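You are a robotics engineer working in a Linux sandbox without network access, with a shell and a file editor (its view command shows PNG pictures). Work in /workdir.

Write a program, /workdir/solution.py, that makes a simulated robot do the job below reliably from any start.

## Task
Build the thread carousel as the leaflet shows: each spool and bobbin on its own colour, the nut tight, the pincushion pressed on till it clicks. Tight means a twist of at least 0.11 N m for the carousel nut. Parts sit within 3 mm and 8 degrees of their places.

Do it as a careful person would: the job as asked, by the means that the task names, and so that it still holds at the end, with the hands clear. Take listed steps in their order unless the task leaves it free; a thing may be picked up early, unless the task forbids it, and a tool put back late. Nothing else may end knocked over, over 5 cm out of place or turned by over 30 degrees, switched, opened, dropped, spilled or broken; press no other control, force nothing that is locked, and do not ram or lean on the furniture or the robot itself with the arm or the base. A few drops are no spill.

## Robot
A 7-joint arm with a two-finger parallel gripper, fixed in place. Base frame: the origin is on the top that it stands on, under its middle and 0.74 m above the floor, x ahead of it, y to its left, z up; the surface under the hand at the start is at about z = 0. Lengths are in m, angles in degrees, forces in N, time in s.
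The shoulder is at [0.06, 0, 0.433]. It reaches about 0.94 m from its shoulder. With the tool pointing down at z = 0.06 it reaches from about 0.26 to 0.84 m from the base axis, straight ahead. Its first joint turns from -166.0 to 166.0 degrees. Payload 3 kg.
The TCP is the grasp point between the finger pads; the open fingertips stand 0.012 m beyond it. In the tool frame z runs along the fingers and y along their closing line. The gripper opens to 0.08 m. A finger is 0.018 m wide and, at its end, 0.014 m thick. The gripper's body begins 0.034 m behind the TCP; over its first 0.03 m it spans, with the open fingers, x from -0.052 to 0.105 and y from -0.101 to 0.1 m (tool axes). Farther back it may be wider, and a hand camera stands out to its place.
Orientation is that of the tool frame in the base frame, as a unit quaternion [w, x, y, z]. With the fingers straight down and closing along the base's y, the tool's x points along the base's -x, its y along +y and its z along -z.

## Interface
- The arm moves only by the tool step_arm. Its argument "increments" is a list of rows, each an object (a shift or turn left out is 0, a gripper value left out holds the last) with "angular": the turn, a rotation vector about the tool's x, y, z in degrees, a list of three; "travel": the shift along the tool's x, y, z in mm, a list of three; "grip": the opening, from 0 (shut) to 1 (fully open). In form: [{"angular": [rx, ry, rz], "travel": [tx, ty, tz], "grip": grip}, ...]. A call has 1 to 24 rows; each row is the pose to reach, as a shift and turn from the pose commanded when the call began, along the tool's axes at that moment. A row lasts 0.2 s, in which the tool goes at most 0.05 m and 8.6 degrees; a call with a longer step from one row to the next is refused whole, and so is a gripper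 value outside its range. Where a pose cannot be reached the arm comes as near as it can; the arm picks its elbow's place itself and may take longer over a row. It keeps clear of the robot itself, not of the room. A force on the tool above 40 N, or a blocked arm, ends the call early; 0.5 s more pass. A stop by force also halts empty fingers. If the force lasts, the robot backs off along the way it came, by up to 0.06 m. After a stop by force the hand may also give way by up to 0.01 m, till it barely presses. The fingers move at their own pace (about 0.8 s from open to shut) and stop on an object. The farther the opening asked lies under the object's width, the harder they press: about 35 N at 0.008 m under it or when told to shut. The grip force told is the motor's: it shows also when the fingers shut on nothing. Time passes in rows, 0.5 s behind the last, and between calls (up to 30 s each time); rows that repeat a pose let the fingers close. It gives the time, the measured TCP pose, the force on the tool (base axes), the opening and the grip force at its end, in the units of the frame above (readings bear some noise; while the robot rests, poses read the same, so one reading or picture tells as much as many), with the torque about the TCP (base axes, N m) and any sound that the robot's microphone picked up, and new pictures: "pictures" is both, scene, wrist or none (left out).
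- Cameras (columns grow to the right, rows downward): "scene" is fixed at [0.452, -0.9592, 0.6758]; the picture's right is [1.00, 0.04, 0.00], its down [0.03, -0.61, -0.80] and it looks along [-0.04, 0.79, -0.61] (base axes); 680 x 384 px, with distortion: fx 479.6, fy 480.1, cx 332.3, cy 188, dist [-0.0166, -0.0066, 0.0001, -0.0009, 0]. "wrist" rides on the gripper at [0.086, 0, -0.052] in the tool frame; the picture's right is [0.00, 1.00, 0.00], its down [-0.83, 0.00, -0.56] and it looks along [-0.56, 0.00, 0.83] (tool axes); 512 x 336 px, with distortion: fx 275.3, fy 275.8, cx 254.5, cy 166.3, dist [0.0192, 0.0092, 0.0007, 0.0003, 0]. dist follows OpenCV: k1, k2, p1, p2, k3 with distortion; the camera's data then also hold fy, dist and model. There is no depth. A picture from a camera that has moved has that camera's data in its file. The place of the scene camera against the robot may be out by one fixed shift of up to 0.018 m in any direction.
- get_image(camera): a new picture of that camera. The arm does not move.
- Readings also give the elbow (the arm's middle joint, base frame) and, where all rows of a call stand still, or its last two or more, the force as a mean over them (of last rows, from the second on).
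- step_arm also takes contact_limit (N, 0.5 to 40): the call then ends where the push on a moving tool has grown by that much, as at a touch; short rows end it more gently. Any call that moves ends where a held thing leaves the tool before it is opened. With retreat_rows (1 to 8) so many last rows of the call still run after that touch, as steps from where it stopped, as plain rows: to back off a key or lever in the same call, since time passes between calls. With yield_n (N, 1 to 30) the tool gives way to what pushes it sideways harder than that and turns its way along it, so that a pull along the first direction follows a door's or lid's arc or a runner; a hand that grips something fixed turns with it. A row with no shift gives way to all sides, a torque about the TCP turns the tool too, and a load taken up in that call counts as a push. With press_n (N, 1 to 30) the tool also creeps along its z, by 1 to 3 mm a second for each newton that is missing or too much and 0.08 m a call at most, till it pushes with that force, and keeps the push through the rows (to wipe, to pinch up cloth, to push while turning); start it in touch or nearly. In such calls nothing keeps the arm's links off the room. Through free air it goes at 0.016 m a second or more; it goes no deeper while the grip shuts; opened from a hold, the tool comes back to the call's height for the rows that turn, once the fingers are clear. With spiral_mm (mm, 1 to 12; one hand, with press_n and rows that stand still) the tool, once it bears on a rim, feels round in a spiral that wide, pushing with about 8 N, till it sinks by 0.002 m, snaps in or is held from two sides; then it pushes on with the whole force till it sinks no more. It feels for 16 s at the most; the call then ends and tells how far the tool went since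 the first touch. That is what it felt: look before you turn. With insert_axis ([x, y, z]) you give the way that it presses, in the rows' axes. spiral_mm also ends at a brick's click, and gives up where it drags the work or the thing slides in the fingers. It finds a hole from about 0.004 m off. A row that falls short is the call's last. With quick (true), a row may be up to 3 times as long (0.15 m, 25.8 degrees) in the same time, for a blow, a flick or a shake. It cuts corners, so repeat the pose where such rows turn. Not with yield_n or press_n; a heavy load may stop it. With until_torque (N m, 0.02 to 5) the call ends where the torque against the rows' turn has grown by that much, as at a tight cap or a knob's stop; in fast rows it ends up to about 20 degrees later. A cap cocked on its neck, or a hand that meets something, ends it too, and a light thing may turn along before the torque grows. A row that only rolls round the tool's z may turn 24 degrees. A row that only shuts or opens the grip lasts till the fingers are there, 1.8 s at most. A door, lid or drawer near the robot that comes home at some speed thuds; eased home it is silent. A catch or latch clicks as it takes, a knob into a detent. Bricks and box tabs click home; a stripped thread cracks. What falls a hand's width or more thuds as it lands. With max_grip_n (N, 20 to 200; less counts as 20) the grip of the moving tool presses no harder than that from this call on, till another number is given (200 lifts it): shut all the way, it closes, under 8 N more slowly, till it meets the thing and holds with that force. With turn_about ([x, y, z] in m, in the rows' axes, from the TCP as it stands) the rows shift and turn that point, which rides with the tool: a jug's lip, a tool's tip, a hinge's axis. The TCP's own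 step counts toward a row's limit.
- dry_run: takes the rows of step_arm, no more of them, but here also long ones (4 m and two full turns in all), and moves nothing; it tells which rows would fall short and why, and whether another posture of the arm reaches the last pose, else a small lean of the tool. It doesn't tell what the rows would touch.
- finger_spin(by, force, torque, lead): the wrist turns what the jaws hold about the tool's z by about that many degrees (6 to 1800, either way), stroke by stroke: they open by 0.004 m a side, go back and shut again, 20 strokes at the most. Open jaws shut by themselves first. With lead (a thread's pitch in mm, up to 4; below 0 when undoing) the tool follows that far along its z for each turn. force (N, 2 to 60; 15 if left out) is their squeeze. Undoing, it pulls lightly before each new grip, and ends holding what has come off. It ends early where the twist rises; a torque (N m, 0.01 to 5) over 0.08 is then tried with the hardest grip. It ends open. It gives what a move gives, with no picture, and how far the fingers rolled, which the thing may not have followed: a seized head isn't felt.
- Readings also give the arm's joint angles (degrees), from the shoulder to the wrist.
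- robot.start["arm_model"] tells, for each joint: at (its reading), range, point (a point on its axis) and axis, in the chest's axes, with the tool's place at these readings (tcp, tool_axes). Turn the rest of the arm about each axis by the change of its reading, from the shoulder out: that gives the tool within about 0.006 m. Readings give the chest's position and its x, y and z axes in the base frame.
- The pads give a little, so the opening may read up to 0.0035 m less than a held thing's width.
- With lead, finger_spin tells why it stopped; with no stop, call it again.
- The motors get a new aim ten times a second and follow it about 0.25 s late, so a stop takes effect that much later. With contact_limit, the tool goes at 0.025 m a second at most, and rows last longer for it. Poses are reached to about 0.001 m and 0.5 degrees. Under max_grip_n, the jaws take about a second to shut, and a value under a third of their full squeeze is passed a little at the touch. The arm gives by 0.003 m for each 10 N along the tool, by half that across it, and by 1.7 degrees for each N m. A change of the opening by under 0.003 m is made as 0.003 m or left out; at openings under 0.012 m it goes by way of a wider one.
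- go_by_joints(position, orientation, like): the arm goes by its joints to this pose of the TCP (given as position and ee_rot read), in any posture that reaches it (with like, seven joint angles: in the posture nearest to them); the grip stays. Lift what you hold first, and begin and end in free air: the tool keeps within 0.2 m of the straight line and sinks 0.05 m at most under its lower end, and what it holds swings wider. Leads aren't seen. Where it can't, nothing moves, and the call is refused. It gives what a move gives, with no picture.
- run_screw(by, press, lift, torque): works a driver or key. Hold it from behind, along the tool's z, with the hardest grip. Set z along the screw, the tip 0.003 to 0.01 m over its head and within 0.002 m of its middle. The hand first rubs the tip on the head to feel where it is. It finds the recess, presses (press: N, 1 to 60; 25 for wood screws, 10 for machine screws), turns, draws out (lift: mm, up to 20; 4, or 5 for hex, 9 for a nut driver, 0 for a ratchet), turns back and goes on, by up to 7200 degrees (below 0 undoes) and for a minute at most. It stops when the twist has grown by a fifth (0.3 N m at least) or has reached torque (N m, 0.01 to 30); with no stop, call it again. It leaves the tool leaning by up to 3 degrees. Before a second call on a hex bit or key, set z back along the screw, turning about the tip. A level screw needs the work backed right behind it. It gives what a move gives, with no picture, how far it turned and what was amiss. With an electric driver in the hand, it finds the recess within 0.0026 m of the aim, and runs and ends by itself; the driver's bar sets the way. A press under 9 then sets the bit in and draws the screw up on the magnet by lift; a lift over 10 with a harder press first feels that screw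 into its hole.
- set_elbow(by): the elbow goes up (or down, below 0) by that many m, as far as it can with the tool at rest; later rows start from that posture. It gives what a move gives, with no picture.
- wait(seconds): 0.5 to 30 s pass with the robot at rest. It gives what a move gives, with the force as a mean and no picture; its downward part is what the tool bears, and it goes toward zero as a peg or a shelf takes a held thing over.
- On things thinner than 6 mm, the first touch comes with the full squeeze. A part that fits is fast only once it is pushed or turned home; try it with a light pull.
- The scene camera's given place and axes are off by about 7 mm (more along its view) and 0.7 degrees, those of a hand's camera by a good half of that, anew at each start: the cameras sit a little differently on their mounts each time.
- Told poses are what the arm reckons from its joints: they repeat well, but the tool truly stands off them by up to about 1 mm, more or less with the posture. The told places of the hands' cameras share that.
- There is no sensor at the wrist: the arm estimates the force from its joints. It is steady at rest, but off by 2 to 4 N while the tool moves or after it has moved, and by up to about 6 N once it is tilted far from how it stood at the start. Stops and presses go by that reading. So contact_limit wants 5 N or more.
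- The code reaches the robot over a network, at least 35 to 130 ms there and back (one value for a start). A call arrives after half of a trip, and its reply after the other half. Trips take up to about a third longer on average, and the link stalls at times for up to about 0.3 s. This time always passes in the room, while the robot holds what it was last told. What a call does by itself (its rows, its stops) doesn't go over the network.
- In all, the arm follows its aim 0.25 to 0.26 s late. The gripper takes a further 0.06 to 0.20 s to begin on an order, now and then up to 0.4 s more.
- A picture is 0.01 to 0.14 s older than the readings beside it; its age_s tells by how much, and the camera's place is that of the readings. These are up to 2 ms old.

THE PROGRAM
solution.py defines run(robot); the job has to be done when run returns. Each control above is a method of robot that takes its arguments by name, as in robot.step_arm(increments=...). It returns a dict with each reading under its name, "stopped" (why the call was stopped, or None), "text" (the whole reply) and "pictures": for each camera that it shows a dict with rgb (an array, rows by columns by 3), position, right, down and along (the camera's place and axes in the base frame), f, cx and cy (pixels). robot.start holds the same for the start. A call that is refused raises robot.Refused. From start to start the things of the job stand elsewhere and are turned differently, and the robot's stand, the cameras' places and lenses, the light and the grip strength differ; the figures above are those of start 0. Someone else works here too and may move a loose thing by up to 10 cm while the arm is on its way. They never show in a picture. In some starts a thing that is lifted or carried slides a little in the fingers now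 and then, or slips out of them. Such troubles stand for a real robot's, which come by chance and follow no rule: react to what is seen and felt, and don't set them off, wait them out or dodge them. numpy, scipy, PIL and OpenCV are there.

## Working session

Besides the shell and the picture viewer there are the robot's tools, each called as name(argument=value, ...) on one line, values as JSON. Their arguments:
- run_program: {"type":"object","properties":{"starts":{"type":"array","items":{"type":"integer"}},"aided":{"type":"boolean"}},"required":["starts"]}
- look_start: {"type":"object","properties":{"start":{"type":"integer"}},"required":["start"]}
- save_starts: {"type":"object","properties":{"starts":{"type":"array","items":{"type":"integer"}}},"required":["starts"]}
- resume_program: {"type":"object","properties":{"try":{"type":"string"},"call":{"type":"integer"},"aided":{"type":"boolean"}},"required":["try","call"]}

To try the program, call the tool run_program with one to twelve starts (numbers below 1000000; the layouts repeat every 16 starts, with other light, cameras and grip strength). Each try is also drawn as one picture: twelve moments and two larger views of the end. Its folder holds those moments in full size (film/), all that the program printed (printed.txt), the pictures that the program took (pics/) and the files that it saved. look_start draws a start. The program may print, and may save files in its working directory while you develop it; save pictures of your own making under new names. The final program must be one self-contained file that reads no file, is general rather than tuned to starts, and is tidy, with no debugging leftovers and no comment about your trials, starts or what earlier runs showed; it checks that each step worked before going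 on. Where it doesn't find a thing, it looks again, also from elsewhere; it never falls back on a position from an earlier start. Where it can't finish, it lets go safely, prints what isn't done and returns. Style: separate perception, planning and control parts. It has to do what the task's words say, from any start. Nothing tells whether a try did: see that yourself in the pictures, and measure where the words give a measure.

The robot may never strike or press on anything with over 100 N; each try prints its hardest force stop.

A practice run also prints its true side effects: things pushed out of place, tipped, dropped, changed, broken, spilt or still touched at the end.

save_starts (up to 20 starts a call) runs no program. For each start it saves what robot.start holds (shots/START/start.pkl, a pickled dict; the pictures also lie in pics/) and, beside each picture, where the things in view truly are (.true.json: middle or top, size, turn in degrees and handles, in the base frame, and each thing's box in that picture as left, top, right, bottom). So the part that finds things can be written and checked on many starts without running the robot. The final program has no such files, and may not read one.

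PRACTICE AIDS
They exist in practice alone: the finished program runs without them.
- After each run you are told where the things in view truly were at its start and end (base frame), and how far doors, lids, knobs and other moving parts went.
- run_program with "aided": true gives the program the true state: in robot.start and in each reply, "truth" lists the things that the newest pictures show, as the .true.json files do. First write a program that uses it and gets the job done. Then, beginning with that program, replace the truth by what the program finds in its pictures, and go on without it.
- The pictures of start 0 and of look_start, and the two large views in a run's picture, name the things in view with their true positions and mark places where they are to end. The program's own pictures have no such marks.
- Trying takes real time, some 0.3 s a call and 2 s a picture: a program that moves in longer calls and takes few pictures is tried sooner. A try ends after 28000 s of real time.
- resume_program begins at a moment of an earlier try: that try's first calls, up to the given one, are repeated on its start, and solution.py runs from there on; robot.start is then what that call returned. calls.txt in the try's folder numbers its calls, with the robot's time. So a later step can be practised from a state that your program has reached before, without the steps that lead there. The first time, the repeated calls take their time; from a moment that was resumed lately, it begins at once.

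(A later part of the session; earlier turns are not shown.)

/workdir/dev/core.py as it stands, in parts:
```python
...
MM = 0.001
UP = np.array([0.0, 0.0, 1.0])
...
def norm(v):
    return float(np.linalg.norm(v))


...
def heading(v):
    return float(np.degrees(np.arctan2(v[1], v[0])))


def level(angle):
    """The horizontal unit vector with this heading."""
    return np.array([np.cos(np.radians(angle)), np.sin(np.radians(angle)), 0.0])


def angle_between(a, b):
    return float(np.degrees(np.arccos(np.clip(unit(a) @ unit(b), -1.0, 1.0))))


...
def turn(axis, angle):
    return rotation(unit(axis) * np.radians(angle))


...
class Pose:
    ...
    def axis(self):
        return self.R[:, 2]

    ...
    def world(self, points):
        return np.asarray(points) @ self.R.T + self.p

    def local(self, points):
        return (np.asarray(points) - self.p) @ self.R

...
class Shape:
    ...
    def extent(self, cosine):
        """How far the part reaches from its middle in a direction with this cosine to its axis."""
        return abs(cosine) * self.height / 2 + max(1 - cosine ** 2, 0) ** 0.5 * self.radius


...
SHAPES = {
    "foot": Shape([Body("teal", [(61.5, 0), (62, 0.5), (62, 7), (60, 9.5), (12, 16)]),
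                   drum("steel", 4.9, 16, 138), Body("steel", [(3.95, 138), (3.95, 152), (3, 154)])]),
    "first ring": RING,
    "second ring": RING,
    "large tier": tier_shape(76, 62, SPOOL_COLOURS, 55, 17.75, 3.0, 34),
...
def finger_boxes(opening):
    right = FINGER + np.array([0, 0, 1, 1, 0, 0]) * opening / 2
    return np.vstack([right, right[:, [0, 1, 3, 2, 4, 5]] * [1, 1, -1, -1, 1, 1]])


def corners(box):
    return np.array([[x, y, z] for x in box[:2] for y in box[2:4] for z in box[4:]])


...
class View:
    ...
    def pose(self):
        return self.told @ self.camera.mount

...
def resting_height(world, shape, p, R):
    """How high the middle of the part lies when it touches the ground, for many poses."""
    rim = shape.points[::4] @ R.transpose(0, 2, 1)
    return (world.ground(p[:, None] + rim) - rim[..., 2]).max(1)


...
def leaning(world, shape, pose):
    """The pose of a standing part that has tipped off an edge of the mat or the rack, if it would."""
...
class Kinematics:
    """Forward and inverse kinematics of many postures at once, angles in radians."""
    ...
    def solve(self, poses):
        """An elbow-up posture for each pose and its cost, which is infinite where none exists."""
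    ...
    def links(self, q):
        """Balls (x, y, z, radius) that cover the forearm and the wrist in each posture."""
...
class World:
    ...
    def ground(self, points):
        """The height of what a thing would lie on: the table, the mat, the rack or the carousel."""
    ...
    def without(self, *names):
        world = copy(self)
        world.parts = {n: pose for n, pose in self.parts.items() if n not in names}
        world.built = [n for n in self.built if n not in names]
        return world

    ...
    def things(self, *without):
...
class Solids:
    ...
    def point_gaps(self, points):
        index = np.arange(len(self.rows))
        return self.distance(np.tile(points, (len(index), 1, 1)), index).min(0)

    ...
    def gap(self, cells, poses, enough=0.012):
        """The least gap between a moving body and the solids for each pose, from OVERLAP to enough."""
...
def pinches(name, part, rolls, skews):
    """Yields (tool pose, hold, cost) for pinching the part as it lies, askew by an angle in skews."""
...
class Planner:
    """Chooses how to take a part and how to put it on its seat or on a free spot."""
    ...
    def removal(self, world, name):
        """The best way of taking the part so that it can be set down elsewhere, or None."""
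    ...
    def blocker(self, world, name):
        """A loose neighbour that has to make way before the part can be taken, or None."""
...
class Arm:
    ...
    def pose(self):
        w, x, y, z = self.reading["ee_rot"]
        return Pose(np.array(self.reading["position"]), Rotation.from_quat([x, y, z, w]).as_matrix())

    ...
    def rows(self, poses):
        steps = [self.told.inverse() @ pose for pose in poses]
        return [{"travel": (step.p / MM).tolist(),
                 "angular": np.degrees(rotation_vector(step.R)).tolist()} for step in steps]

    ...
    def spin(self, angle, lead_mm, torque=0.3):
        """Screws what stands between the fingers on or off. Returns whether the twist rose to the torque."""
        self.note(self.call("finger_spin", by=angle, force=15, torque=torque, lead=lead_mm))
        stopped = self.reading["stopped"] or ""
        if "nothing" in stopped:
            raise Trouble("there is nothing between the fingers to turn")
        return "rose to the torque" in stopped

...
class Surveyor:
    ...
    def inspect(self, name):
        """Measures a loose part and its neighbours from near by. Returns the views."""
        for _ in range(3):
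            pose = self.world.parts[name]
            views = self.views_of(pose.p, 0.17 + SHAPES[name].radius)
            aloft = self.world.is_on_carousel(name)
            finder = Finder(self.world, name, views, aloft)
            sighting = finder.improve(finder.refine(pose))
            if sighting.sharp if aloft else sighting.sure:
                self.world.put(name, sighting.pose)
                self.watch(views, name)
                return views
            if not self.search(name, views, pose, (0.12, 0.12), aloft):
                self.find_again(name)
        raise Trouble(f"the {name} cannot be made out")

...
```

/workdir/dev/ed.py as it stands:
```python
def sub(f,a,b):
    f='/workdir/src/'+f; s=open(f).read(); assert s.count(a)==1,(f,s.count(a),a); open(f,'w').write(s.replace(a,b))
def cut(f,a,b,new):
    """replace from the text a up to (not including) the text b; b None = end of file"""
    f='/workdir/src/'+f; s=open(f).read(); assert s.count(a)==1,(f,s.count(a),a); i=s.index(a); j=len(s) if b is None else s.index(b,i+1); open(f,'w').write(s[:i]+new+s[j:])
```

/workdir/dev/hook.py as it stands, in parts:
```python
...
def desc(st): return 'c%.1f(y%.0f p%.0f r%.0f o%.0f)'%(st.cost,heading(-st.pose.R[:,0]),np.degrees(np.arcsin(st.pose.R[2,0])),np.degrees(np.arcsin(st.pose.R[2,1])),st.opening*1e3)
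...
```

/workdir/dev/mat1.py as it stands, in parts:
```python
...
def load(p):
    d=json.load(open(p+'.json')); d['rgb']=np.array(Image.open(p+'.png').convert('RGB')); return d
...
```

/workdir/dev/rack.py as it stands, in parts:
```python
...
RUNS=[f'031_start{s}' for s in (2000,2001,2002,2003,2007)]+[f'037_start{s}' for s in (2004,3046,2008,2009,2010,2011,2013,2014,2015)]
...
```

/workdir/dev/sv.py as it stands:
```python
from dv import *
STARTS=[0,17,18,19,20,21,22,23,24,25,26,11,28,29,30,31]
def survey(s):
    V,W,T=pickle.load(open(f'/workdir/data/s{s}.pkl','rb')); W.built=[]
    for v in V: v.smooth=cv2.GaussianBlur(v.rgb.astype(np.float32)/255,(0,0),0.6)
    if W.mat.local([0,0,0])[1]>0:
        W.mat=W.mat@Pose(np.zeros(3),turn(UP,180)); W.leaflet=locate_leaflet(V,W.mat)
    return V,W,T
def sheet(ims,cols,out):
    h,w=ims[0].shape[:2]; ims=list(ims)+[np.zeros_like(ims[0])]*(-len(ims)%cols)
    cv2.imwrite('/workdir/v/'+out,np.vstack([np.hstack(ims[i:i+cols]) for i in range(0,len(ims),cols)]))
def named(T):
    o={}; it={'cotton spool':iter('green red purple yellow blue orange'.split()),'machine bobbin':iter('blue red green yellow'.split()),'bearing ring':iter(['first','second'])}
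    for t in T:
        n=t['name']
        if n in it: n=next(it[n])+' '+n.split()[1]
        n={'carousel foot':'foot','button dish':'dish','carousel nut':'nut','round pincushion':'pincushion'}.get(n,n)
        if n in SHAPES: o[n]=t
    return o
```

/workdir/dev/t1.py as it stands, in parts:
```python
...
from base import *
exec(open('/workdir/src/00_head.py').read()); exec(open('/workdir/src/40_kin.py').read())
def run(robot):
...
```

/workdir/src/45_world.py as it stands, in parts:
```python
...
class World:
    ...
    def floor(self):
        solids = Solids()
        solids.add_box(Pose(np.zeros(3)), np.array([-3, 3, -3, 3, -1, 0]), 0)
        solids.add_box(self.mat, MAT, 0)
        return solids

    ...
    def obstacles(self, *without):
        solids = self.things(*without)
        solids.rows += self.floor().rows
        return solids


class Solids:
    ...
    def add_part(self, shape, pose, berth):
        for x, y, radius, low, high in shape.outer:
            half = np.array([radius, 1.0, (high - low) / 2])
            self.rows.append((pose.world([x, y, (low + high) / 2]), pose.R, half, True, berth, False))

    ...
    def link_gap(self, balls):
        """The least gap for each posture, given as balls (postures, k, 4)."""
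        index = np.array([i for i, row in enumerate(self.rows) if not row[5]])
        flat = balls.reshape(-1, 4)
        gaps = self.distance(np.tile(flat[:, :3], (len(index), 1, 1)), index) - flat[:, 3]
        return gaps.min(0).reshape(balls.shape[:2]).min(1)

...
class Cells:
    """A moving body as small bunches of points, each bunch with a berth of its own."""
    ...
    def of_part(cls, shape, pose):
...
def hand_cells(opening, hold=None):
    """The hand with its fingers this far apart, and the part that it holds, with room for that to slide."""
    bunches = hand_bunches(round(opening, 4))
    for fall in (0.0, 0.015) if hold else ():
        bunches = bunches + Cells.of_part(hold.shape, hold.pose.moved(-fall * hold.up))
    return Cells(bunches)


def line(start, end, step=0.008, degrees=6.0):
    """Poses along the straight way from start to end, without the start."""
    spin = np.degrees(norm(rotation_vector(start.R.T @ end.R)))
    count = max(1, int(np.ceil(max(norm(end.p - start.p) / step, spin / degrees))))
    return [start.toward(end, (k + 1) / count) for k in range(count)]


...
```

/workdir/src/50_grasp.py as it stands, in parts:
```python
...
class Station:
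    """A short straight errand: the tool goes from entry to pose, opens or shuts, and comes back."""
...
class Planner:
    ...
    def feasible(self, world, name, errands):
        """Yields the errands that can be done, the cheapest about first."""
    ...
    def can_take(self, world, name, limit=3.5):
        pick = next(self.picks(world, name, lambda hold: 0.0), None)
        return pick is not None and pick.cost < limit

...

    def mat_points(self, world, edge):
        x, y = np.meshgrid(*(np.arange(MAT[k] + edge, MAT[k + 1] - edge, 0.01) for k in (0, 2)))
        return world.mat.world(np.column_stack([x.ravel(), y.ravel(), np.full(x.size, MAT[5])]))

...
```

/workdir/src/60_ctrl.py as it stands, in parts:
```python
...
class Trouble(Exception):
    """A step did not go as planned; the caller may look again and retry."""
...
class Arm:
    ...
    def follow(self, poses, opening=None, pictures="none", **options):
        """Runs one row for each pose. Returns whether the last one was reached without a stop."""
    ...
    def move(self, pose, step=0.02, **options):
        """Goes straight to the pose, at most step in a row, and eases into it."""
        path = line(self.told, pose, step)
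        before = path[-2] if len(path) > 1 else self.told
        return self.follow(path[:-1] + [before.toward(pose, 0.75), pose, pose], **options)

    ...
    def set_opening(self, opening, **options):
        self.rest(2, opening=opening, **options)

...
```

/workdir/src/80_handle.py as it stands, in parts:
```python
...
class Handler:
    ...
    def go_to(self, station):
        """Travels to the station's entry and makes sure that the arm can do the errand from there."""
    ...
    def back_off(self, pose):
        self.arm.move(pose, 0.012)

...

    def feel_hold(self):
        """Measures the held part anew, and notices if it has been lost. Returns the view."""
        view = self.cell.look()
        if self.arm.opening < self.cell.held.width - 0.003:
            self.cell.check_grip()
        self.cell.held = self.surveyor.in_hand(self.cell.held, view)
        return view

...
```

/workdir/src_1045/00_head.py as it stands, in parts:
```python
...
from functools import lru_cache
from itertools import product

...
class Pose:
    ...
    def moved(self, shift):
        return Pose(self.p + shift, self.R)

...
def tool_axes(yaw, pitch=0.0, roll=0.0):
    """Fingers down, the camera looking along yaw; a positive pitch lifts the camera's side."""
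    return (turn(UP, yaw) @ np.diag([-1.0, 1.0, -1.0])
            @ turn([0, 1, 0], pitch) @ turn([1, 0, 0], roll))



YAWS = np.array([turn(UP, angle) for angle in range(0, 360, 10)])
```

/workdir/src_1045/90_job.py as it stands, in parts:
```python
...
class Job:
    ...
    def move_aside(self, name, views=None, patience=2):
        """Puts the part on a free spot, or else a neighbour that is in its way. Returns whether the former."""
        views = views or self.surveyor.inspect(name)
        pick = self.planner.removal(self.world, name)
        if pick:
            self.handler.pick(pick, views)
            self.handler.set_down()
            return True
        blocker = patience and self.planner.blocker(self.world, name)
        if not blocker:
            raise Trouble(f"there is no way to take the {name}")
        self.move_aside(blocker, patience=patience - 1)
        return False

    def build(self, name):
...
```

resume_program(try="037_start2015", call=570)

```text
start 2015: the program ran to its end; ended at 1801 s after 86 calls; force stops 0; side effects: none; picture: runs/040_start2015/film.png
truly, at the start (base frame, m): carousel foot middle [0.452, 0.156, 0.085], turned 88.0 degrees; bearing ring middle [0.309, 0.2, 0.012], turned -100.0 degrees; bearing ring middle [0.553, 0.199, 0.012], turned 126.0 degrees; large tier middle [0.63, 0.318, 0.039], turned 0.0 degrees; cotton spool middle [0.267, 0.086, 0.014], turned -1.0 degrees; cotton spool middle [0.202, 0.104, 0.024], turned 92.0 degrees; cotton spool middle [0.253, 0.182, 0.029], turned 55.0 degrees; cotton spool middle [0.25, 0.248, 0.029], turned -60.0 degrees; cotton spool middle [0.217, 0.409, 0.029], turned 118.0 degrees; cotton spool middle [0.133, 0.353, 0.029], turned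 -73.0 degrees; small tier middle [0.355, 0.358, 0.026], turned 0.0 degrees; machine bobbin middle [0.516, 0.324, 0.014], turned 48.0 degrees; machine bobbin middle [0.804, 0.283, 0.014], turned -145.0 degrees; machine bobbin middle [0.686, 0.196, 0.014], turned -120.0 degrees; machine bobbin middle [0.743, 0.297, 0.014], turned 31.0 degrees; button dish middle [0.475, 0.373, 0.014], turned 0.0 degrees
truly, at the end (base frame, m): carousel foot middle [0.429, 0.254, 0.085], turned -89.0 degrees; large tier middle [0.429, 0.254, 0.062], turned -7.0 degrees; cotton spool middle [0.435, 0.309, 0.06], turned -22.0 degrees; cotton spool middle [0.422, 0.2, 0.06], turned -131.0 degrees; cotton spool middle [0.378, 0.233, 0.06], turned -152.0 degrees; cotton spool middle [0.479, 0.276, 0.06], turned -57.0 degrees; cotton spool middle [0.473, 0.222, 0.06], turned 21.0 degrees; small tier middle [0.429, 0.254, 0.119], turned -105.0 degrees; machine bobbin middle [0.438, 0.289, 0.115], turned 68.0 degrees; machine bobbin middle [0.463, 0.245, 0.115], turned -25.0 degrees; machine bobbin middle [0.419, 0.22, 0.115], turned 48.0 degrees; button dish middle [0.429, 0.254, 0.143], turned -27.0 degrees; carousel nut middle [0.429, 0.254, 0.166], turned 176.0 degrees; round pincushion middle [0.429, 0.254, 0.19], turned 155.0 degrees; carousel project board middle [0.46, 0.273, 0.012], turned 0.0 degrees; leaflet middle [0.381, 0.579, 0.133], turned -1.0 degrees
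trouble the nut did not run down its thread True 0.0288
```

```bash
cd /workdir; grep -vE 'in hand|confirm' runs/040_start2015/log.txt | cut -c1-140 | head -36
```

```text
  42  spin (180, 1.25, 0.18) False rolled 180.0 [429.6 254.6 182.1] F [-1.8, -0.3, -0.2] #558
 152  spin (900, 1.25, 0.18) False rolled 900.0 [429.  254.2 173.4] F [-1.0, 0.4, 1.3] #560
 267  spin (900, 1.25, 0.18) False rolled 900.0 [429.7 254.4 169.7] F [-1.8, -0.1, 1.4] #562
 318    #564 finger_spin stopped: the twist at the wrist rose to the torque asked for heard: None F [-1.6, 0.4, -0.5] 
 318  spin (600, 1.25, 0.18) True rolled 272.0 [429.7 254.3 170. ] F [-1.6, 0.4, -0.5] #564
 338    #566 finger_spin stopped: the twist at the wrist rose to the torque asked for heard: None F [-1.9, 0.4, 0.4] 
 338  spin (30, 1.25, 0.18) True rolled 1.0 [429.5 254.5 169.8] F [-1.9, 0.4, 0.4] #566
 463  spin (-1200, -1.25) False rolled -1030.0 [429.6 254.6 172.5] F [-2.7, -0.4, 0.9] #567
 581  spin (-1200, -1.25) False rolled -900.0 [429.2 254.4 176.5] F [-2.9, 0.2, -0.2] #568
 626    #569 finger_spin stopped: it has come off its thread and is still held heard: None F [-3.1, 0.4, 0.1] 
 626  spin (-1200, -1.25) False rolled -360.0 [429.1 253.6 182.2] F [-3.1, 0.4, 0.1] #569
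 638  let go at [268.1 342.2  22.4] F [-2.1, 0.4, 1.4] #577
 640 == nut #579
 642  inspect nut [266.6 341.4  23. ] tilt 0 err -
 643  pick psi -0  c0.0(y-140 p0 r0 o43)
 649  thread c0.1(y-5 p0 r-0 o37) #591
 654  carrier True p0.93 e0.80 s1.0 yaw 167.5 err -
 656  carrier True p0.85 e0.82 s1.1 yaw 167.5 err -
 658  lower (0, 4) end 7.2 got 11.8 rise 11.2 STOP #599
 660  carrier True p0.73 e0.80 s1.1 yaw 167.5 err -
 662  carrier True p0.80 e0.81 s1.1 yaw 167.5 err -
 666  lower (0, 0) end 0.0 got 8.7 rise 11.2 STOP #604
 697  spin (180, 1.25, 0.18) False rolled 180.0 [429.6 254.3 177.4] F [-2.3, 1.0, 0.1] #605
 800  spin (900, 1.25, 0.18) False rolled 900.0 [428.5 254.4 173.3] F [-1.0, -0.9, 1.4] #607
 913  spin (900, 1.25, 0.18) False rolled 900.0 [429.3 254.2 171.7] F [-2.1, -1.1, 1.5] #609
 957    #611 finger_spin stopped: the twist at the wrist rose to the torque asked for heard: None F [-1.2, 1.0, 0.7] 
 957  spin (600, 1.25, 0.18) True rolled 180.0 [429.  255.  169.7] F [-1.2, 1.0, 0.7] #611
 977    #613 finger_spin stopped: the twist at the wrist rose to the torque asked for heard: None F [-1.3, -0.8, 1.4] 
 977  spin (30, 1.25, 0.18) True rolled 2.0 [428.1 254.4 170.3] F [-1.3, -0.8, 1.4] #613
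 977 == pincushion #614
 981  inspect pincushion [754.2 374.3  28.1] tilt 0 err -
 981  pick psi -10  c0.3(y27 p-10 r0 o63)
 988  thread c0.0(y-148 p-10 r0 o57) #626
 992  carrier True p0.89 e0.83 s1.2 yaw 164.9 err -
 994  carrier True p0.91 e0.85 s1.2 yaw 165.0 err -
 997  lower (0, 0) end 0.0 got 1.7 rise 10.5  #634
```

```bash
cd /workdir/dev; export OMP_NUM_THREADS=1 OPENBLAS_NUM_THREADS=1; python3 - <<'EOF'
from ed import *
sub('80_handle.py','''        for _ in range(3):
            self.arm.spin(-1200''','''        for _ in range(4):
            self.arm.spin(-1200''')
EOF
../build.sh; cat > synth.py <<'EOF'
from core import *
import pickle,sys,time,glob
from multiprocessing import Pool
from rack import RUNS
def stock(run):
    n=int([l for l in open(f'/workdir/runs/{run}/log.txt') if 'stock' in l][0].split('#')[1].split()[0])
    return pickle.load(open(f'/workdir/runs/{run}/state_{n}.pkl','rb'))[0]
WS=[stock(r) for r in RUNS]; K=Kinematics(pickle.load(open('/workdir/shots/9/start.pkl','rb')))
KINDS=['bobbin']*4+['spool']*3+['ring']*2+['nut']*2+['dish','pincushion']
def make(seed):
    g=np.random.default_rng(seed)
    while True:
        li=g.integers(len(WS)); W=WS[li].without(); kind=g.choice(KINDS); name=g.choice([n for n in W.parts if kind in n]); sh=SHAPES[name]
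        O=WS[g.integers(len(WS))]; at=O.mat.local(O.parts[g.choice([n for n in O.parts if kind in n])].p)+np.append(g.normal(0,.025,2),0)
        lying=kind in('spool','bobbin','nut','ring') and g.random()<(.1 if kind=='ring' else .3)
        R=turn(level(g.uniform(0,360)),90) if lying else np.eye(3); W=W.without(name)
        p=W.mat.world(at)
        if g.random()<.5:   # slide it down off an edge till it only touches
            d=W.mat.R@level(g.choice([0,90,180,270]))
            for k in range(14):
                q=p+k*MM*d
                if np.ptp(W.ground(q+sh.points@R.T))==0: p=q; break
        p[2]=resting_height(W,sh,p[None],R[None])[0]; pose=Pose(p,R)
        if not lying: pose=leaning(W,sh,pose) or pose
        elif np.ptp(W.ground(p+sh.points@R.T))>0: continue
        if norm(p[:2])>.9 or not -.2<at[1]<.18 or abs(at[0])>.41: continue
        S=W.things(); S.rows=S.rows[1:]
        if S.point_gaps(pose.world(sh.points)).min()<0: continue
        W.parts[name]=pose; return li,W,name
def one(seed):
    li,W,name=make(seed); P=Planner(K); t=time.time(); r=P.removal(W,name); how='ok' if r else None
    if not r: b=P.blocker(W,name); how='blocker' if b else 'FAIL'
    p=W.parts[name]
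    return '%d %s %s L%s at %s tilt %.0f head %.0f r %.2f cost %.1f t%.0f'%(seed,how,name,RUNS[li][-4:],(W.mat.local(p.p)*1e3).round(),angle_between(p.axis,UP),heading(p.axis@W.mat.R),norm(p.p[:2]),r.cost if r else -1,time.time()-t)
if __name__=='__main__':
    S=range(*map(int,sys.argv[1].split(':'))) if ':' in sys.argv[1] else list(map(int,sys.argv[1:]))
    for r in Pool(2).imap_unordered(one,S): print(r,flush=True)
EOF
timeout 570 python3 synth.py 0:700 > /tmp/synth.txt; wc -l /tmp/synth.txt; cut -d' ' -f2 /tmp/synth.txt | sort | uniq -c; grep -E 'FAIL' /tmp/synth.txt
```

```text
514 /tmp/synth.txt
      7 FAIL
     19 blocker
    488 ok
44 FAIL yellow bobbin L2010 at [311. 178.   6.] tilt 0 head 0 r 0.89 cost -1.0 t38
138 FAIL nut L2008 at [252. 168.  15.] tilt 0 head 0 r 0.89 cost -1.0 t13
150 FAIL first ring L2011 at [ 117. -183.    4.] tilt 0 head 0 r 0.24 cost -1.0 t17
182 FAIL red bobbin L2011 at [ 160. -138.   18.] tilt 90 head -155 r 0.22 cost -1.0 t58
226 FAIL second ring L2014 at [-247. -170.    4.] tilt 0 head 0 r 0.26 cost -1.0 t44
307 FAIL first ring L2015 at [-229. -173.    4.] tilt 0 head 0 r 0.25 cost -1.0 t34
345 FAIL first ring L2007 at [-220. -165.    4.] tilt 0 head 0 r 0.26 cost -1.0 t47
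```

```bash
cd /workdir/dev; export OMP_NUM_THREADS=1 OPENBLAS_NUM_THREADS=1; grep blocker /tmp/synth.txt | cut -c1-90 | head -20; awk '$2=="ok" && $(NF-1)>6' /tmp/synth.txt | wc -l; cat > why2.py <<'EOF'
from synth import *
def why(seed):
    li,W,name=make(seed); P=Planner(K); part=W.parts[name]; out=[]
    for rolls,skews in (((0,),(0,6)),((0,-9,9,-18,18),(6,32))):
        L=[(t,h,c) for t,h,c in pinches(name,part,rolls,skews) if t.world(P.BLOCKS)[:,2].min()>.002]
        L=[L[k] for k in np.random.default_rng(0).permutation(len(L))[:3000]]
        q,cost=K.solve([t for t,_,_ in L]); ok=cost<30; poses=[t for t,_,_ in L]; cells=hand_cells(L[0][1].girth+.007)
        fl=W.floor(); fl.add_part(SHAPES[name],part,0); g1=fl.gap(cells,poses,.001)>0; g2=W.things(name).gap(cells,poses,.001)>0
        g3=W.things(*W.parts).gap(cells,poses,.001)>0; lk=W.obstacles(name).link_gap(K.links(q))>0
        out.append('n%d ik%d floor%d things%d fixed%d | ik&floor%d floor&things%d ik&floor&fixed%d all%d +links%d'%(len(L),ok.sum(),g1.sum(),g2.sum(),g3.sum(),(ok&g1).sum(),(g1&g2).sum(),(ok&g1&g3).sum(),(ok&g1&g2).sum(),(ok&g1&g2&lk).sum()))
    return '%d %s %s\n   '%(seed,name,(part.p*1e3).round())+'\n   '.join(out)
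for r in Pool(2).imap(why,map(int,sys.argv[1:])): print(r)
EOF
python3 why2.py 44 138 150 182 226 307 345
```

```text
25 blocker first ring L2003 at [-303. -115.   12.] tilt 0 head 0 r 0.22 cost -1.0 t13
20 blocker first ring L2007 at [-318.  -96.   23.] tilt 90 head 29 r 0.23 cost -1.0 t24
53 blocker green bobbin L2003 at [ 336. -114.   14.] tilt 0 head 0 r 0.85 cost -1.0 t17
86 blocker first ring L2015 at [-279. -131.   12.] tilt 0 head 0 r 0.23 cost -1.0 t14
92 blocker second ring L3046 at [-301.  -31.   12.] tilt 0 head 0 r 0.29 cost -1.0 t26
103 blocker second ring L2002 at [-213. -170.    4.] tilt 0 head 0 r 0.25 cost -1.0 t10
108 blocker red bobbin L2013 at [359. -43.   8.] tilt 12 head 180 r 0.89 cost -1.0 t16
166 blocker green bobbin L2002 at [362.  26.   6.] tilt 0 head 0 r 0.86 cost -1.0 t13
228 blocker second ring L2010 at [-209. -119.   12.] tilt 0 head 0 r 0.29 cost -1.0 t24
266 blocker red bobbin L2004 at [366.  18.   6.] tilt 0 head 0 r 0.89 cost -1.0 t14
257 blocker yellow bobbin L2015 at [ 51. 134.  14.] tilt 0 head 0 r 0.65 cost -1.0 t23
267 blocker second ring L2009 at [-290.  -60.   12.] tilt 0 head 0 r 0.20 cost -1.0 t14
275 blocker yellow bobbin L2013 at [125. 172.   6.] tilt 0 head 0 r 0.75 cost -1.0 t17
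295 blocker green bobbin L2002 at [372.  11.   6.] tilt 0 head 0 r 0.86 cost -1.0 t13
299 blocker nut L2013 at [298. 141.  23.] tilt 0 head 0 r 0.89 cost -1.0 t9
312 blocker second ring L2000 at [-193. -168.    4.] tilt 0 head 0 r 0.28 cost -1.0 t10
354 blocker first ring L2010 at [-315. -145.   12.] tilt 20 head -90 r 0.19 cost -1.0 t24
378 blocker second ring L2010 at [-210. -116.   12.] tilt 0 head 0 r 0.29 cost -1.0 t26
384 blocker orange spool L2002 at [-279. -192.   14.] tilt 90 head -38 r 0.18 cost -1.0 t3
11
44 yellow bobbin [770. 452.   6.]
   n2484 ik49 floor754 things1895 fixed1914 | ik&floor5 floor&things611 ik&floor&fixed0 all0 +links0
   n3000 ik58 floor0 things2098 fixed2233 | ik&floor0 floor&things0 ik&floor&fixed0 all0 +links0
138 nut [781. 435.  15.]
   n1044 ik24 floor285 things538 fixed661 | ik&floor0 floor&things150 ik&floor&fixed0 all0 +links0
   n3000 ik98 floor365 things1524 fixed2143 | ik&floor13 floor&things198 ik&floor&fixed0 all0 +links0
150 first ring [ 90. 222.   4.]
   n1656 ik803 floor485 things0 fixed4 | ik&floor187 floor&things0 ik&floor&fixed0 all0 +links0
   n3000 ik1698 floor0 things0 fixed6 | ik&floor0 floor&things0 ik&floor&fixed0 all0 +links0
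182 red bobbin [136. 179.  18.]
   n416 ik215 floor322 things0 fixed0 | ik&floor150 floor&things0 ik&floor&fixed0 all0 +links0
   n3000 ik1704 floor1531 things0 fixed0 | ik&floor692 floor&things0 ik&floor&fixed0 all0 +links0
226 second ring [238. 113.   4.]
   n1656 ik766 floor159 things6 fixed444 | ik&floor73 floor&things0 ik&floor&fixed0 all0 +links0
   n3000 ik1624 floor0 things26 fixed995 | ik&floor0 floor&things0 ik&floor&fixed0 all0 +links0
307 first ring [229.  99.   4.]
   n1656 ik724 floor219 things8 fixed345 | ik&floor82 floor&things0 ik&floor&fixed0 all0 +links0
   n3000 ik1538 floor0 things46 fixed643 | ik&floor0 floor&things0 ik&floor&fixed0 all0 +links0
345 first ring [239. 110.   4.]
   n1656 ik765 floor93 things41 fixed464 | ik&floor47 floor&things0 ik&floor&fixed0 all0 +links0
   n3000 ik1620 floor0 things122 fixed1005 | ik&floor0 floor&things0 ik&floor&fixed0 all0 +links0
```

```bash
cd /workdir/dev; export OMP_NUM_THREADS=1 OPENBLAS_NUM_THREADS=1; cat > /tmp/e7.py <<'EOF'
from ed import *
sub('00_head.py','from itertools import product','from itertools import islice, product')
sub('50_grasp.py','''    def mat_points(self, world, edge):''','''    def touches(self, world, name):
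        """Yields ways of setting the shut fingers' lowest point just over the part's top."""
        part, ends = world.parts[name], corners(finger_boxes(0.0)[0] * [1, 1, 1, 1, 0, 1])
        ends = np.vstack([ends, ends * [1, -1, 1]])
        top = part.p + (SHAPES[name].extent(part.axis[2]) + 0.002) * UP
        errands = []
        for pitch, roll in product((0, -15, 15, -30, 30, 45), (0, -15, 15, -30, 30)):
            leaning_tool = tool_axes(0, pitch, roll)
            heights = ends @ leaning_tool[2]
            lowest = ends[heights < heights.min() + 0.1 * MM].mean(0)
            errands += [Station(Pose(top - R @ lowest, R), 0.03 * UP, None, 0.0, (abs(pitch) + abs(roll)) / 30)
                        for R in YAWS @ leaning_tool]
        return self.feasible(world, name, errands)

    def drag(self, world, name):
        """A touch and a level shift that draw the part to where it can be taken, or None."""
        part, shape, others = world.parts[name], SHAPES[name], world.without(name)
        touches, things = list(islice(self.touches(world, name), 40)), others.things()
        shifts = [far * world.mat.R @ level(angle) for far in (0.05, 0.09) for angle in range(0, 360, 30)]
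        for shift in sorted(shifts, key=lambda shift: abs(norm((part.p + shift)[:2]) - 0.52)):
            way = [part] + line(part, part.moved(shift))
            heights = resting_height(others, shape, np.array([t.p for t in way]), np.array([t.R for t in way]))
            gaps = things.gap(Cells(Cells.of_part(shape, Pose(np.zeros(3)))), way)
            if np.ptp(heights[1:]) > 1 * MM or gaps.min() < min(gaps[0], 0.002) - 1 * MM:
                continue
            touch = next((touch for touch in touches if self.can_slide(others, touch, shift)), None)
            later = world.without()
            later.parts[name] = way[-1]
            if touch and self.can_take(later, name, 6):
                return touch, shift
        return None

    def can_slide(self, world, station, shift):
        way, solids = line(station.pose, station.pose.moved(shift), 0.01), world.obstacles()
        path = self.kinematics.follow(station.posture, way)
        return (path is not None and solids.gap(hand_cells(0.0), way).min() > 0
                and solids.link_gap(self.kinematics.links(path)).min() > 0)

    def mat_points(self, world, edge):''')
sub('80_handle.py','''    def feel_hold(self):''','''    def drag(self, name, station, shift):
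        """Presses lightly on the part with the shut fingers and draws it along."""
        self.arm.set_opening(0.0)
        self.go_to(station)
        self.arm.follow(line(station.entry, station.pose.moved(-0.008 * UP), 0.002), contact_limit=self.TOUCH)
        start = Pose(self.arm.pose.p - 1.5 * MM * UP, station.pose.R)
        self.arm.move(start)
        self.arm.move(start.moved(shift), 0.004, contact_limit=20)
        self.world.parts[name] = self.world.parts[name].moved((self.arm.pose.p - start.p) * [1, 1, 0])
        self.back_off(self.arm.told.moved(station.back))

    def feel_hold(self):''')
sub('90_job.py','''        """Puts the part on a free spot, or else a neighbour that is in its way. Returns whether the former."""''','''        """Puts the part on a free spot and returns True, or else only makes it easier to take."""''')
sub('90_job.py','''        if not blocker:
            raise Trouble(f"there is no way to take the {name}")
        self.move_aside(blocker, patience=patience - 1)
        return False
''','''        drag = not blocker and self.planner.drag(self.world, name)
        if blocker:
            self.move_aside(blocker, patience=patience - 1)
        elif drag:
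            self.handler.drag(name, *drag)
        else:
            raise Trouble(f"there is no way to take the {name}")
        return False
''')
EOF
PYTHONPATH=. python3 /tmp/e7.py; ../build.sh; cat > dragt.py <<'EOF'
from synth import *
from hook import desc
def t(seed):
    li,W,name=make(seed); P=Planner(K); t0=time.time(); r=P.drag(W,name)
    return seed,name,len(list(islice(P.touches(W,name),40))),r and (desc(r[0]),(1e3*r[1]@W.mat.R).round()),round(time.time()-t0)
for r in Pool(2).imap(t,map(int,sys.argv[1:])): print(r)
EOF
python3 dragt.py 44 138 150 182 226 307 345 25 103 354 266
```

```text
(44, np.str_('yellow bobbin'), 2, ('c3.5(y-120 p45 r-11 o0)', array([-50.,   0.,   0.])), 1)
(138, np.str_('nut'), 24, ('c1.6(y100 p0 r-30 o0)', array([-90.,   0.,   0.])), 2)
(150, np.str_('first ring'), 0, None, 1)
(182, np.str_('red bobbin'), 0, None, 1)
(226, np.str_('second ring'), 40, ('c1.7(y10 p30 r0 o0)', array([ 45., -78.,   0.])), 2)
(307, np.str_('first ring'), 1, None, 1)
(345, np.str_('first ring'), 40, ('c2.1(y-20 p30 r13 o0)', array([ 78., -45.,   0.])), 3)
(25, np.str_('first ring'), 0, None, 1)
(103, np.str_('second ring'), 27, ('c2.1(y10 p0 r30 o0)', array([ 78., -45.,   0.])), 2)
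(354, np.str_('first ring'), 0, None, 1)
(266, np.str_('red bobbin'), 17, ('c1.8(y120 p30 r0 o0)', array([ -0., -90.,   0.])), 14)
```

```bash
cd /workdir; ls; ls src dev; wc -l src/*.py; cat build.sh; cat solution.py; cat dev/stub.py
```

```text
build.sh
data
dev
mont.py
pics
runs
shots
solution.py
src
src_0840
src_1000
src_1045
start0
v
dev:
__pycache__
absent.py
base.py
begin.py
brief.sh
bundle.py
col.py
core.py
cs.py
det.py
dragt.py
dv.py
ed.py
first.py
hook.py
ih.py
ih2.py
ih3.py
leaf.py
leaf2.py
leaf3.py
links.py
m1.py
m2.py
m3.py
m4.py
m5.py
m6.py
m7.py
m8.py
marg.py
marker.py
mat1.py
mats.py
meas.py
mont.py
mount0.pkl
mover.py
nutfit.py
one.py
plan.py
plate.py
plate2.py
rack.py
rep.py
scene.pkl
show.py
show2.py
stats.py
stub.py
sv.py
synth.py
t1.py
why.py
why2.py

src:
00_head.py
10_shapes.py
20_view.py
25_fit.py
30_board.py
35_find.py
40_kin.py
45_world.py
50_grasp.py
60_ctrl.py
70_cell.py
75_survey.py
80_handle.py
90_job.py
   113 src/00_head.py
   197 src/10_shapes.py
    83 src/20_view.py
   146 src/25_fit.py
    88 src/30_board.py
   287 src/35_find.py
   102 src/40_kin.py
   318 src/45_world.py
   367 src/50_grasp.py
   109 src/60_ctrl.py
   186 src/70_cell.py
   205 src/75_survey.py
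   211 src/80_handle.py
   124 src/90_job.py
  2536 total
#!/bin/bash
cd /workdir; cat src/*.py | cat -s | python3 -c "
import sys,re
s=sys.stdin.read()
s=re.sub(r'\n+(?=(# ====+\n# \w|class |def |@dataclass))', '\n\n\n', s)
s=re.sub(r'(@\w+)\n+(?=class|def)', r'\1\n', s)
open('/workdir/dev/core.py','w').write(s.rstrip()+'\n')"
import sys; sys.path.insert(0,'/workdir/dev')
import hook
from hook import *
def run(robot):
    j=resumed(robot,'037_start2015',557,2015); h=j.handler
    h.FULL_THREAD=5000
    try: h.screw_down()
    except Trouble as t: print('trouble',t,j.cell.held is not None,j.cell.arm.opening)
    h.FULL_THREAD=1500
    for name in FASTENED: j.persist(j.build,name)
    j.cell.park()
import sys; sys.path.insert(0,'/workdir/dev')
from hook import run
```

```bash
cd /workdir; cat dev/hook.py; ls runs | tail -30
```

```text
"""dev only: tracing wrappers"""
import core,time,functools,pickle,numpy as np
from core import *
from sv import named
T0=time.time(); J=[None]
def log(*a):
    with open('log.txt','a') as f: print('%4.0f'%(time.time()-T0),*a,file=f)
core.print=lambda *a:log('!!',*a)
def f1(v): return np.array2string(np.asarray(v,float),precision=1,suppress_small=True,separator=' ')
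def S(s): return 'p%.2f e%.2f s%.1f'%(s.paint,s.edges,s.seen)
class Rob:
    def __init__(s,r): s.r=r; s.start=r.start; s.Refused=r.Refused; s.n=0; s.truth=r.start.get('truth'); s.pics=0
    def __getattr__(s,k):
        f=getattr(s.r,k)
        def g(**a):
            try: o=f(**a)
            except s.Refused:
                if k=='go_by_joints': log('   REFUSED after #%d'%s.n,'from',J[0].cell.arm.reading['joint angles'],J[0].cell.arm.reading['position'],'to',f1(a['like']),np.round(a['position'],3))
                raise
            s.n+=1
            if o.get('pictures'): s.pics+=1
            if o.get('truth'): s.truth=o['truth']
            if (o.get('stopped') and 'as much as was asked' not in o['stopped']) or o.get('heard') or Arm.SHORT in o: log('   #%d'%s.n,k,'stopped:',(o.get('stopped') or '')[:110],'heard:',o.get('heard'),'F',o.get('ft_force'),'short' if Arm.SHORT in o else '')
            return o
        return g
def true_near(name,p):
    r=J[0].cell.robot; kind={'foot':'foot'}.get(name,name.split()[-1])
    c=[np.array(t['centre']) for t in (r.truth or []) if kind in t['name'] and (kind!='tier' or t['name']==name)]
    return f1(1e3*min([p-x for x in c],key=norm)) if c else '-'
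def wrapm(cls,name,after=None,before=None):
    f=getattr(cls,name)
    @functools.wraps(f)
    def g(self,*a,**k):
        if before: before(self,*a,**k)
        r=f(self,*a,**k)
        if after: after(self,r,*a,**k)
        return r
    setattr(cls,name,g)
def N(): return '#%d'%J[0].cell.robot.n
def desc(st): return 'c%.1f(y%.0f p%.0f r%.0f o%.0f)'%(st.cost,heading(-st.pose.R[:,0]),np.degrees(np.arcsin(st.pose.R[2,0])),np.degrees(np.arcsin(st.pose.R[2,1])),st.opening*1e3)
def save(tag):
    j=J[0]; pickle.dump((j.world,j.cell.wrist,j.cell.scene,j.cell.held),open('state_%d.pkl'%j.cell.robot.n,'wb'))
LAST=[None]
wrapm(Finder,'judge',lambda s,r,*a,**k:LAST.__setitem__(0,r))
wrapm(Job,'__init__',lambda s,r,*a:J.__setitem__(0,s))
wrapm(Job,'build',before=lambda s,n:(log('==',n,N()),save(n)))
wrapm(Job,'move_aside',before=lambda s,n,*a,**k:(log('== aside',n,N()),save(n)))
wrapm(Surveyor,'on_seat',lambda s,r,n:log(' seated',r,S(LAST[0]),'off',f1(1e3*(LAST[0].pose.p-s.world.seat(n)[0].p)),'err',true_near(n,LAST[0].pose.p),N()))
wrapm(Surveyor,'take_stock',lambda s,r:log('stock',N(),'mount',f1(s.cell.wrist.mount.p*1e3)))
wrapm(Surveyor,'find_again',lambda s,r,n:log(' found again',n,f1(1e3*s.world.parts[n].p)),lambda s,n:log(' find again',n,N()))
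wrapm(Surveyor,'inspect',lambda s,r,n:log(' inspect',n,f1(1e3*s.world.parts[n].p),'tilt %.0f'%angle_between(s.world.parts[n].axis,UP),'err',true_near(n,s.world.parts[n].p)))
wrapm(Surveyor,'confirm',lambda s,r,n,*a:log(' confirm',r and f1(1e3*(r.p-s.world.parts[n].p)),r and true_near(n,r.p),N()))
wrapm(Surveyor,'in_hand',lambda s,r,h,v,*a,**k:log(' in hand',f1(1e3*r.pose.p),'told',f1(1e3*s.cell.arm.told.local(v.tool.p)),'d',f1(1e3*(r.pose.p-h.pose.p)),'psi %.1f y %.1f'%(r.pitch,np.degrees(r.pose.axis[1])),S(Finder(s.world,h.name,[v],aloft=True).judge(v.tool@r.pose)),'o%.1f'%(1e3*s.cell.arm.opening),'err',true_near(h.name,(v.tool@r.pose).p),N()))
wrapm(Surveyor,'follow_carrier',lambda s,r,n,*a:log(' carrier',r,S(LAST[0]),'yaw %.1f'%heading(LAST[0].pose.R[:,0]),'err',true_near(n,LAST[0].pose.p)))
wrapm(Handler,'pick',before=lambda s,st,v:log(' pick psi %.0f'%st.hold.pitch,'ends'*st.hold.by_ends,desc(st)))
wrapm(Handler,'thread',before=lambda s,st:(log(' thread',desc(st),N()),save('')))
wrapm(Handler,'let_go',before=lambda s,*a:s.cell.held and log(' let go at',f1(1e3*(s.arm.pose@s.cell.held.pose).p),'F',s.arm.reading['ft_force'],N()))
def restore(job,path):
    w,cam,sc,held=pickle.load(open(path,'rb')); job.world.__dict__.update(w.__dict__); job.cell.wrist=cam; job.cell.scene=sc; job.cell.held=held; job.cell.unknown_height=0
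def resumed(robot,try_,call,start):
    r=Rob(robot); r.n=call
    if 'arm_model' not in r.start:
        print('no arm model in resumed start'); r.start=dict(r.start); r.start['arm_model']=pickle.load(open(f'/workdir/shots/{start%16}/start.pkl','rb'))['arm_model']
    j=Job(r); restore(j,f'/workdir/runs/{try_}/state_{call}.pkl'); return j

import os,sys
def dump(c,v):
    os.makedirs('cases',exist_ok=True); r=c.robot; p=dict(c.arm.reading['pictures']['wrist']); p['rgb']=cv2.imencode('.png',p['rgb'])[1]
    fr=sys._getframe(); st=[]
    while fr: st.append(fr.f_code.co_name); fr=fr.f_back
    pickle.dump(dict(pic=p,opening=c.arm.opening,world=c.world,cam=c.wrist,held=c.held,pose=c.arm.pose,told=c.arm.told,truth=r.truth,stack=st,n=r.n),open('cases/%04d.pkl'%r.n,'wb'))
wrapm(Workcell,'last_view',dump)
wrapm(Arm,'spin',lambda s,r,*a:log(' spin',a,r,'rolled',s.reading.get('fingers rolled'),f1(1e3*s.pose.p),'F',s.reading['ft_force'],N()))
wrapm(Handler,'press_home',lambda s,r:log(' pressed',r,s.arm.clicked,f1(1e3*s.arm.pose.p),'F',s.arm.reading['ft_force'],N()),lambda s:log(' press',f1(1e3*s.arm.pose.p)))
wrapm(Job,'stand',before=lambda s,n:(log('== stand',N()),save(n)))
wrapm(Job,'run',lambda s,r:log('DONE',N(),'t',s.cell.arm.reading['t']))
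wrapm(Handler,'lower',lambda s,r,h,o,e:log(' lower',o,'end %.1f got %.1f rise %.1f'%(1e3*e,1e3*r,1e3*s.world.seat(s.cell.held.name)[1]),'STOP'*bool(s.arm.reading['stopped']),N()))
def run(robot):
    core.run(Rob(robot))
022_start48
022_start51
028_start1016
028_start1033
028_start1054
028_start1071
028_start1092
028_start51
029_start2005
029_start2007
029_start2012
031_start2000
031_start2001
031_start2002
031_start2003
031_start2004
031_start2007
033_start2001
037_start2004
037_start2008
037_start2009
037_start2010
037_start2011
037_start2013
037_start2014
037_start2015
037_start3046
038_start2015
039_start2015
040_start2015
```

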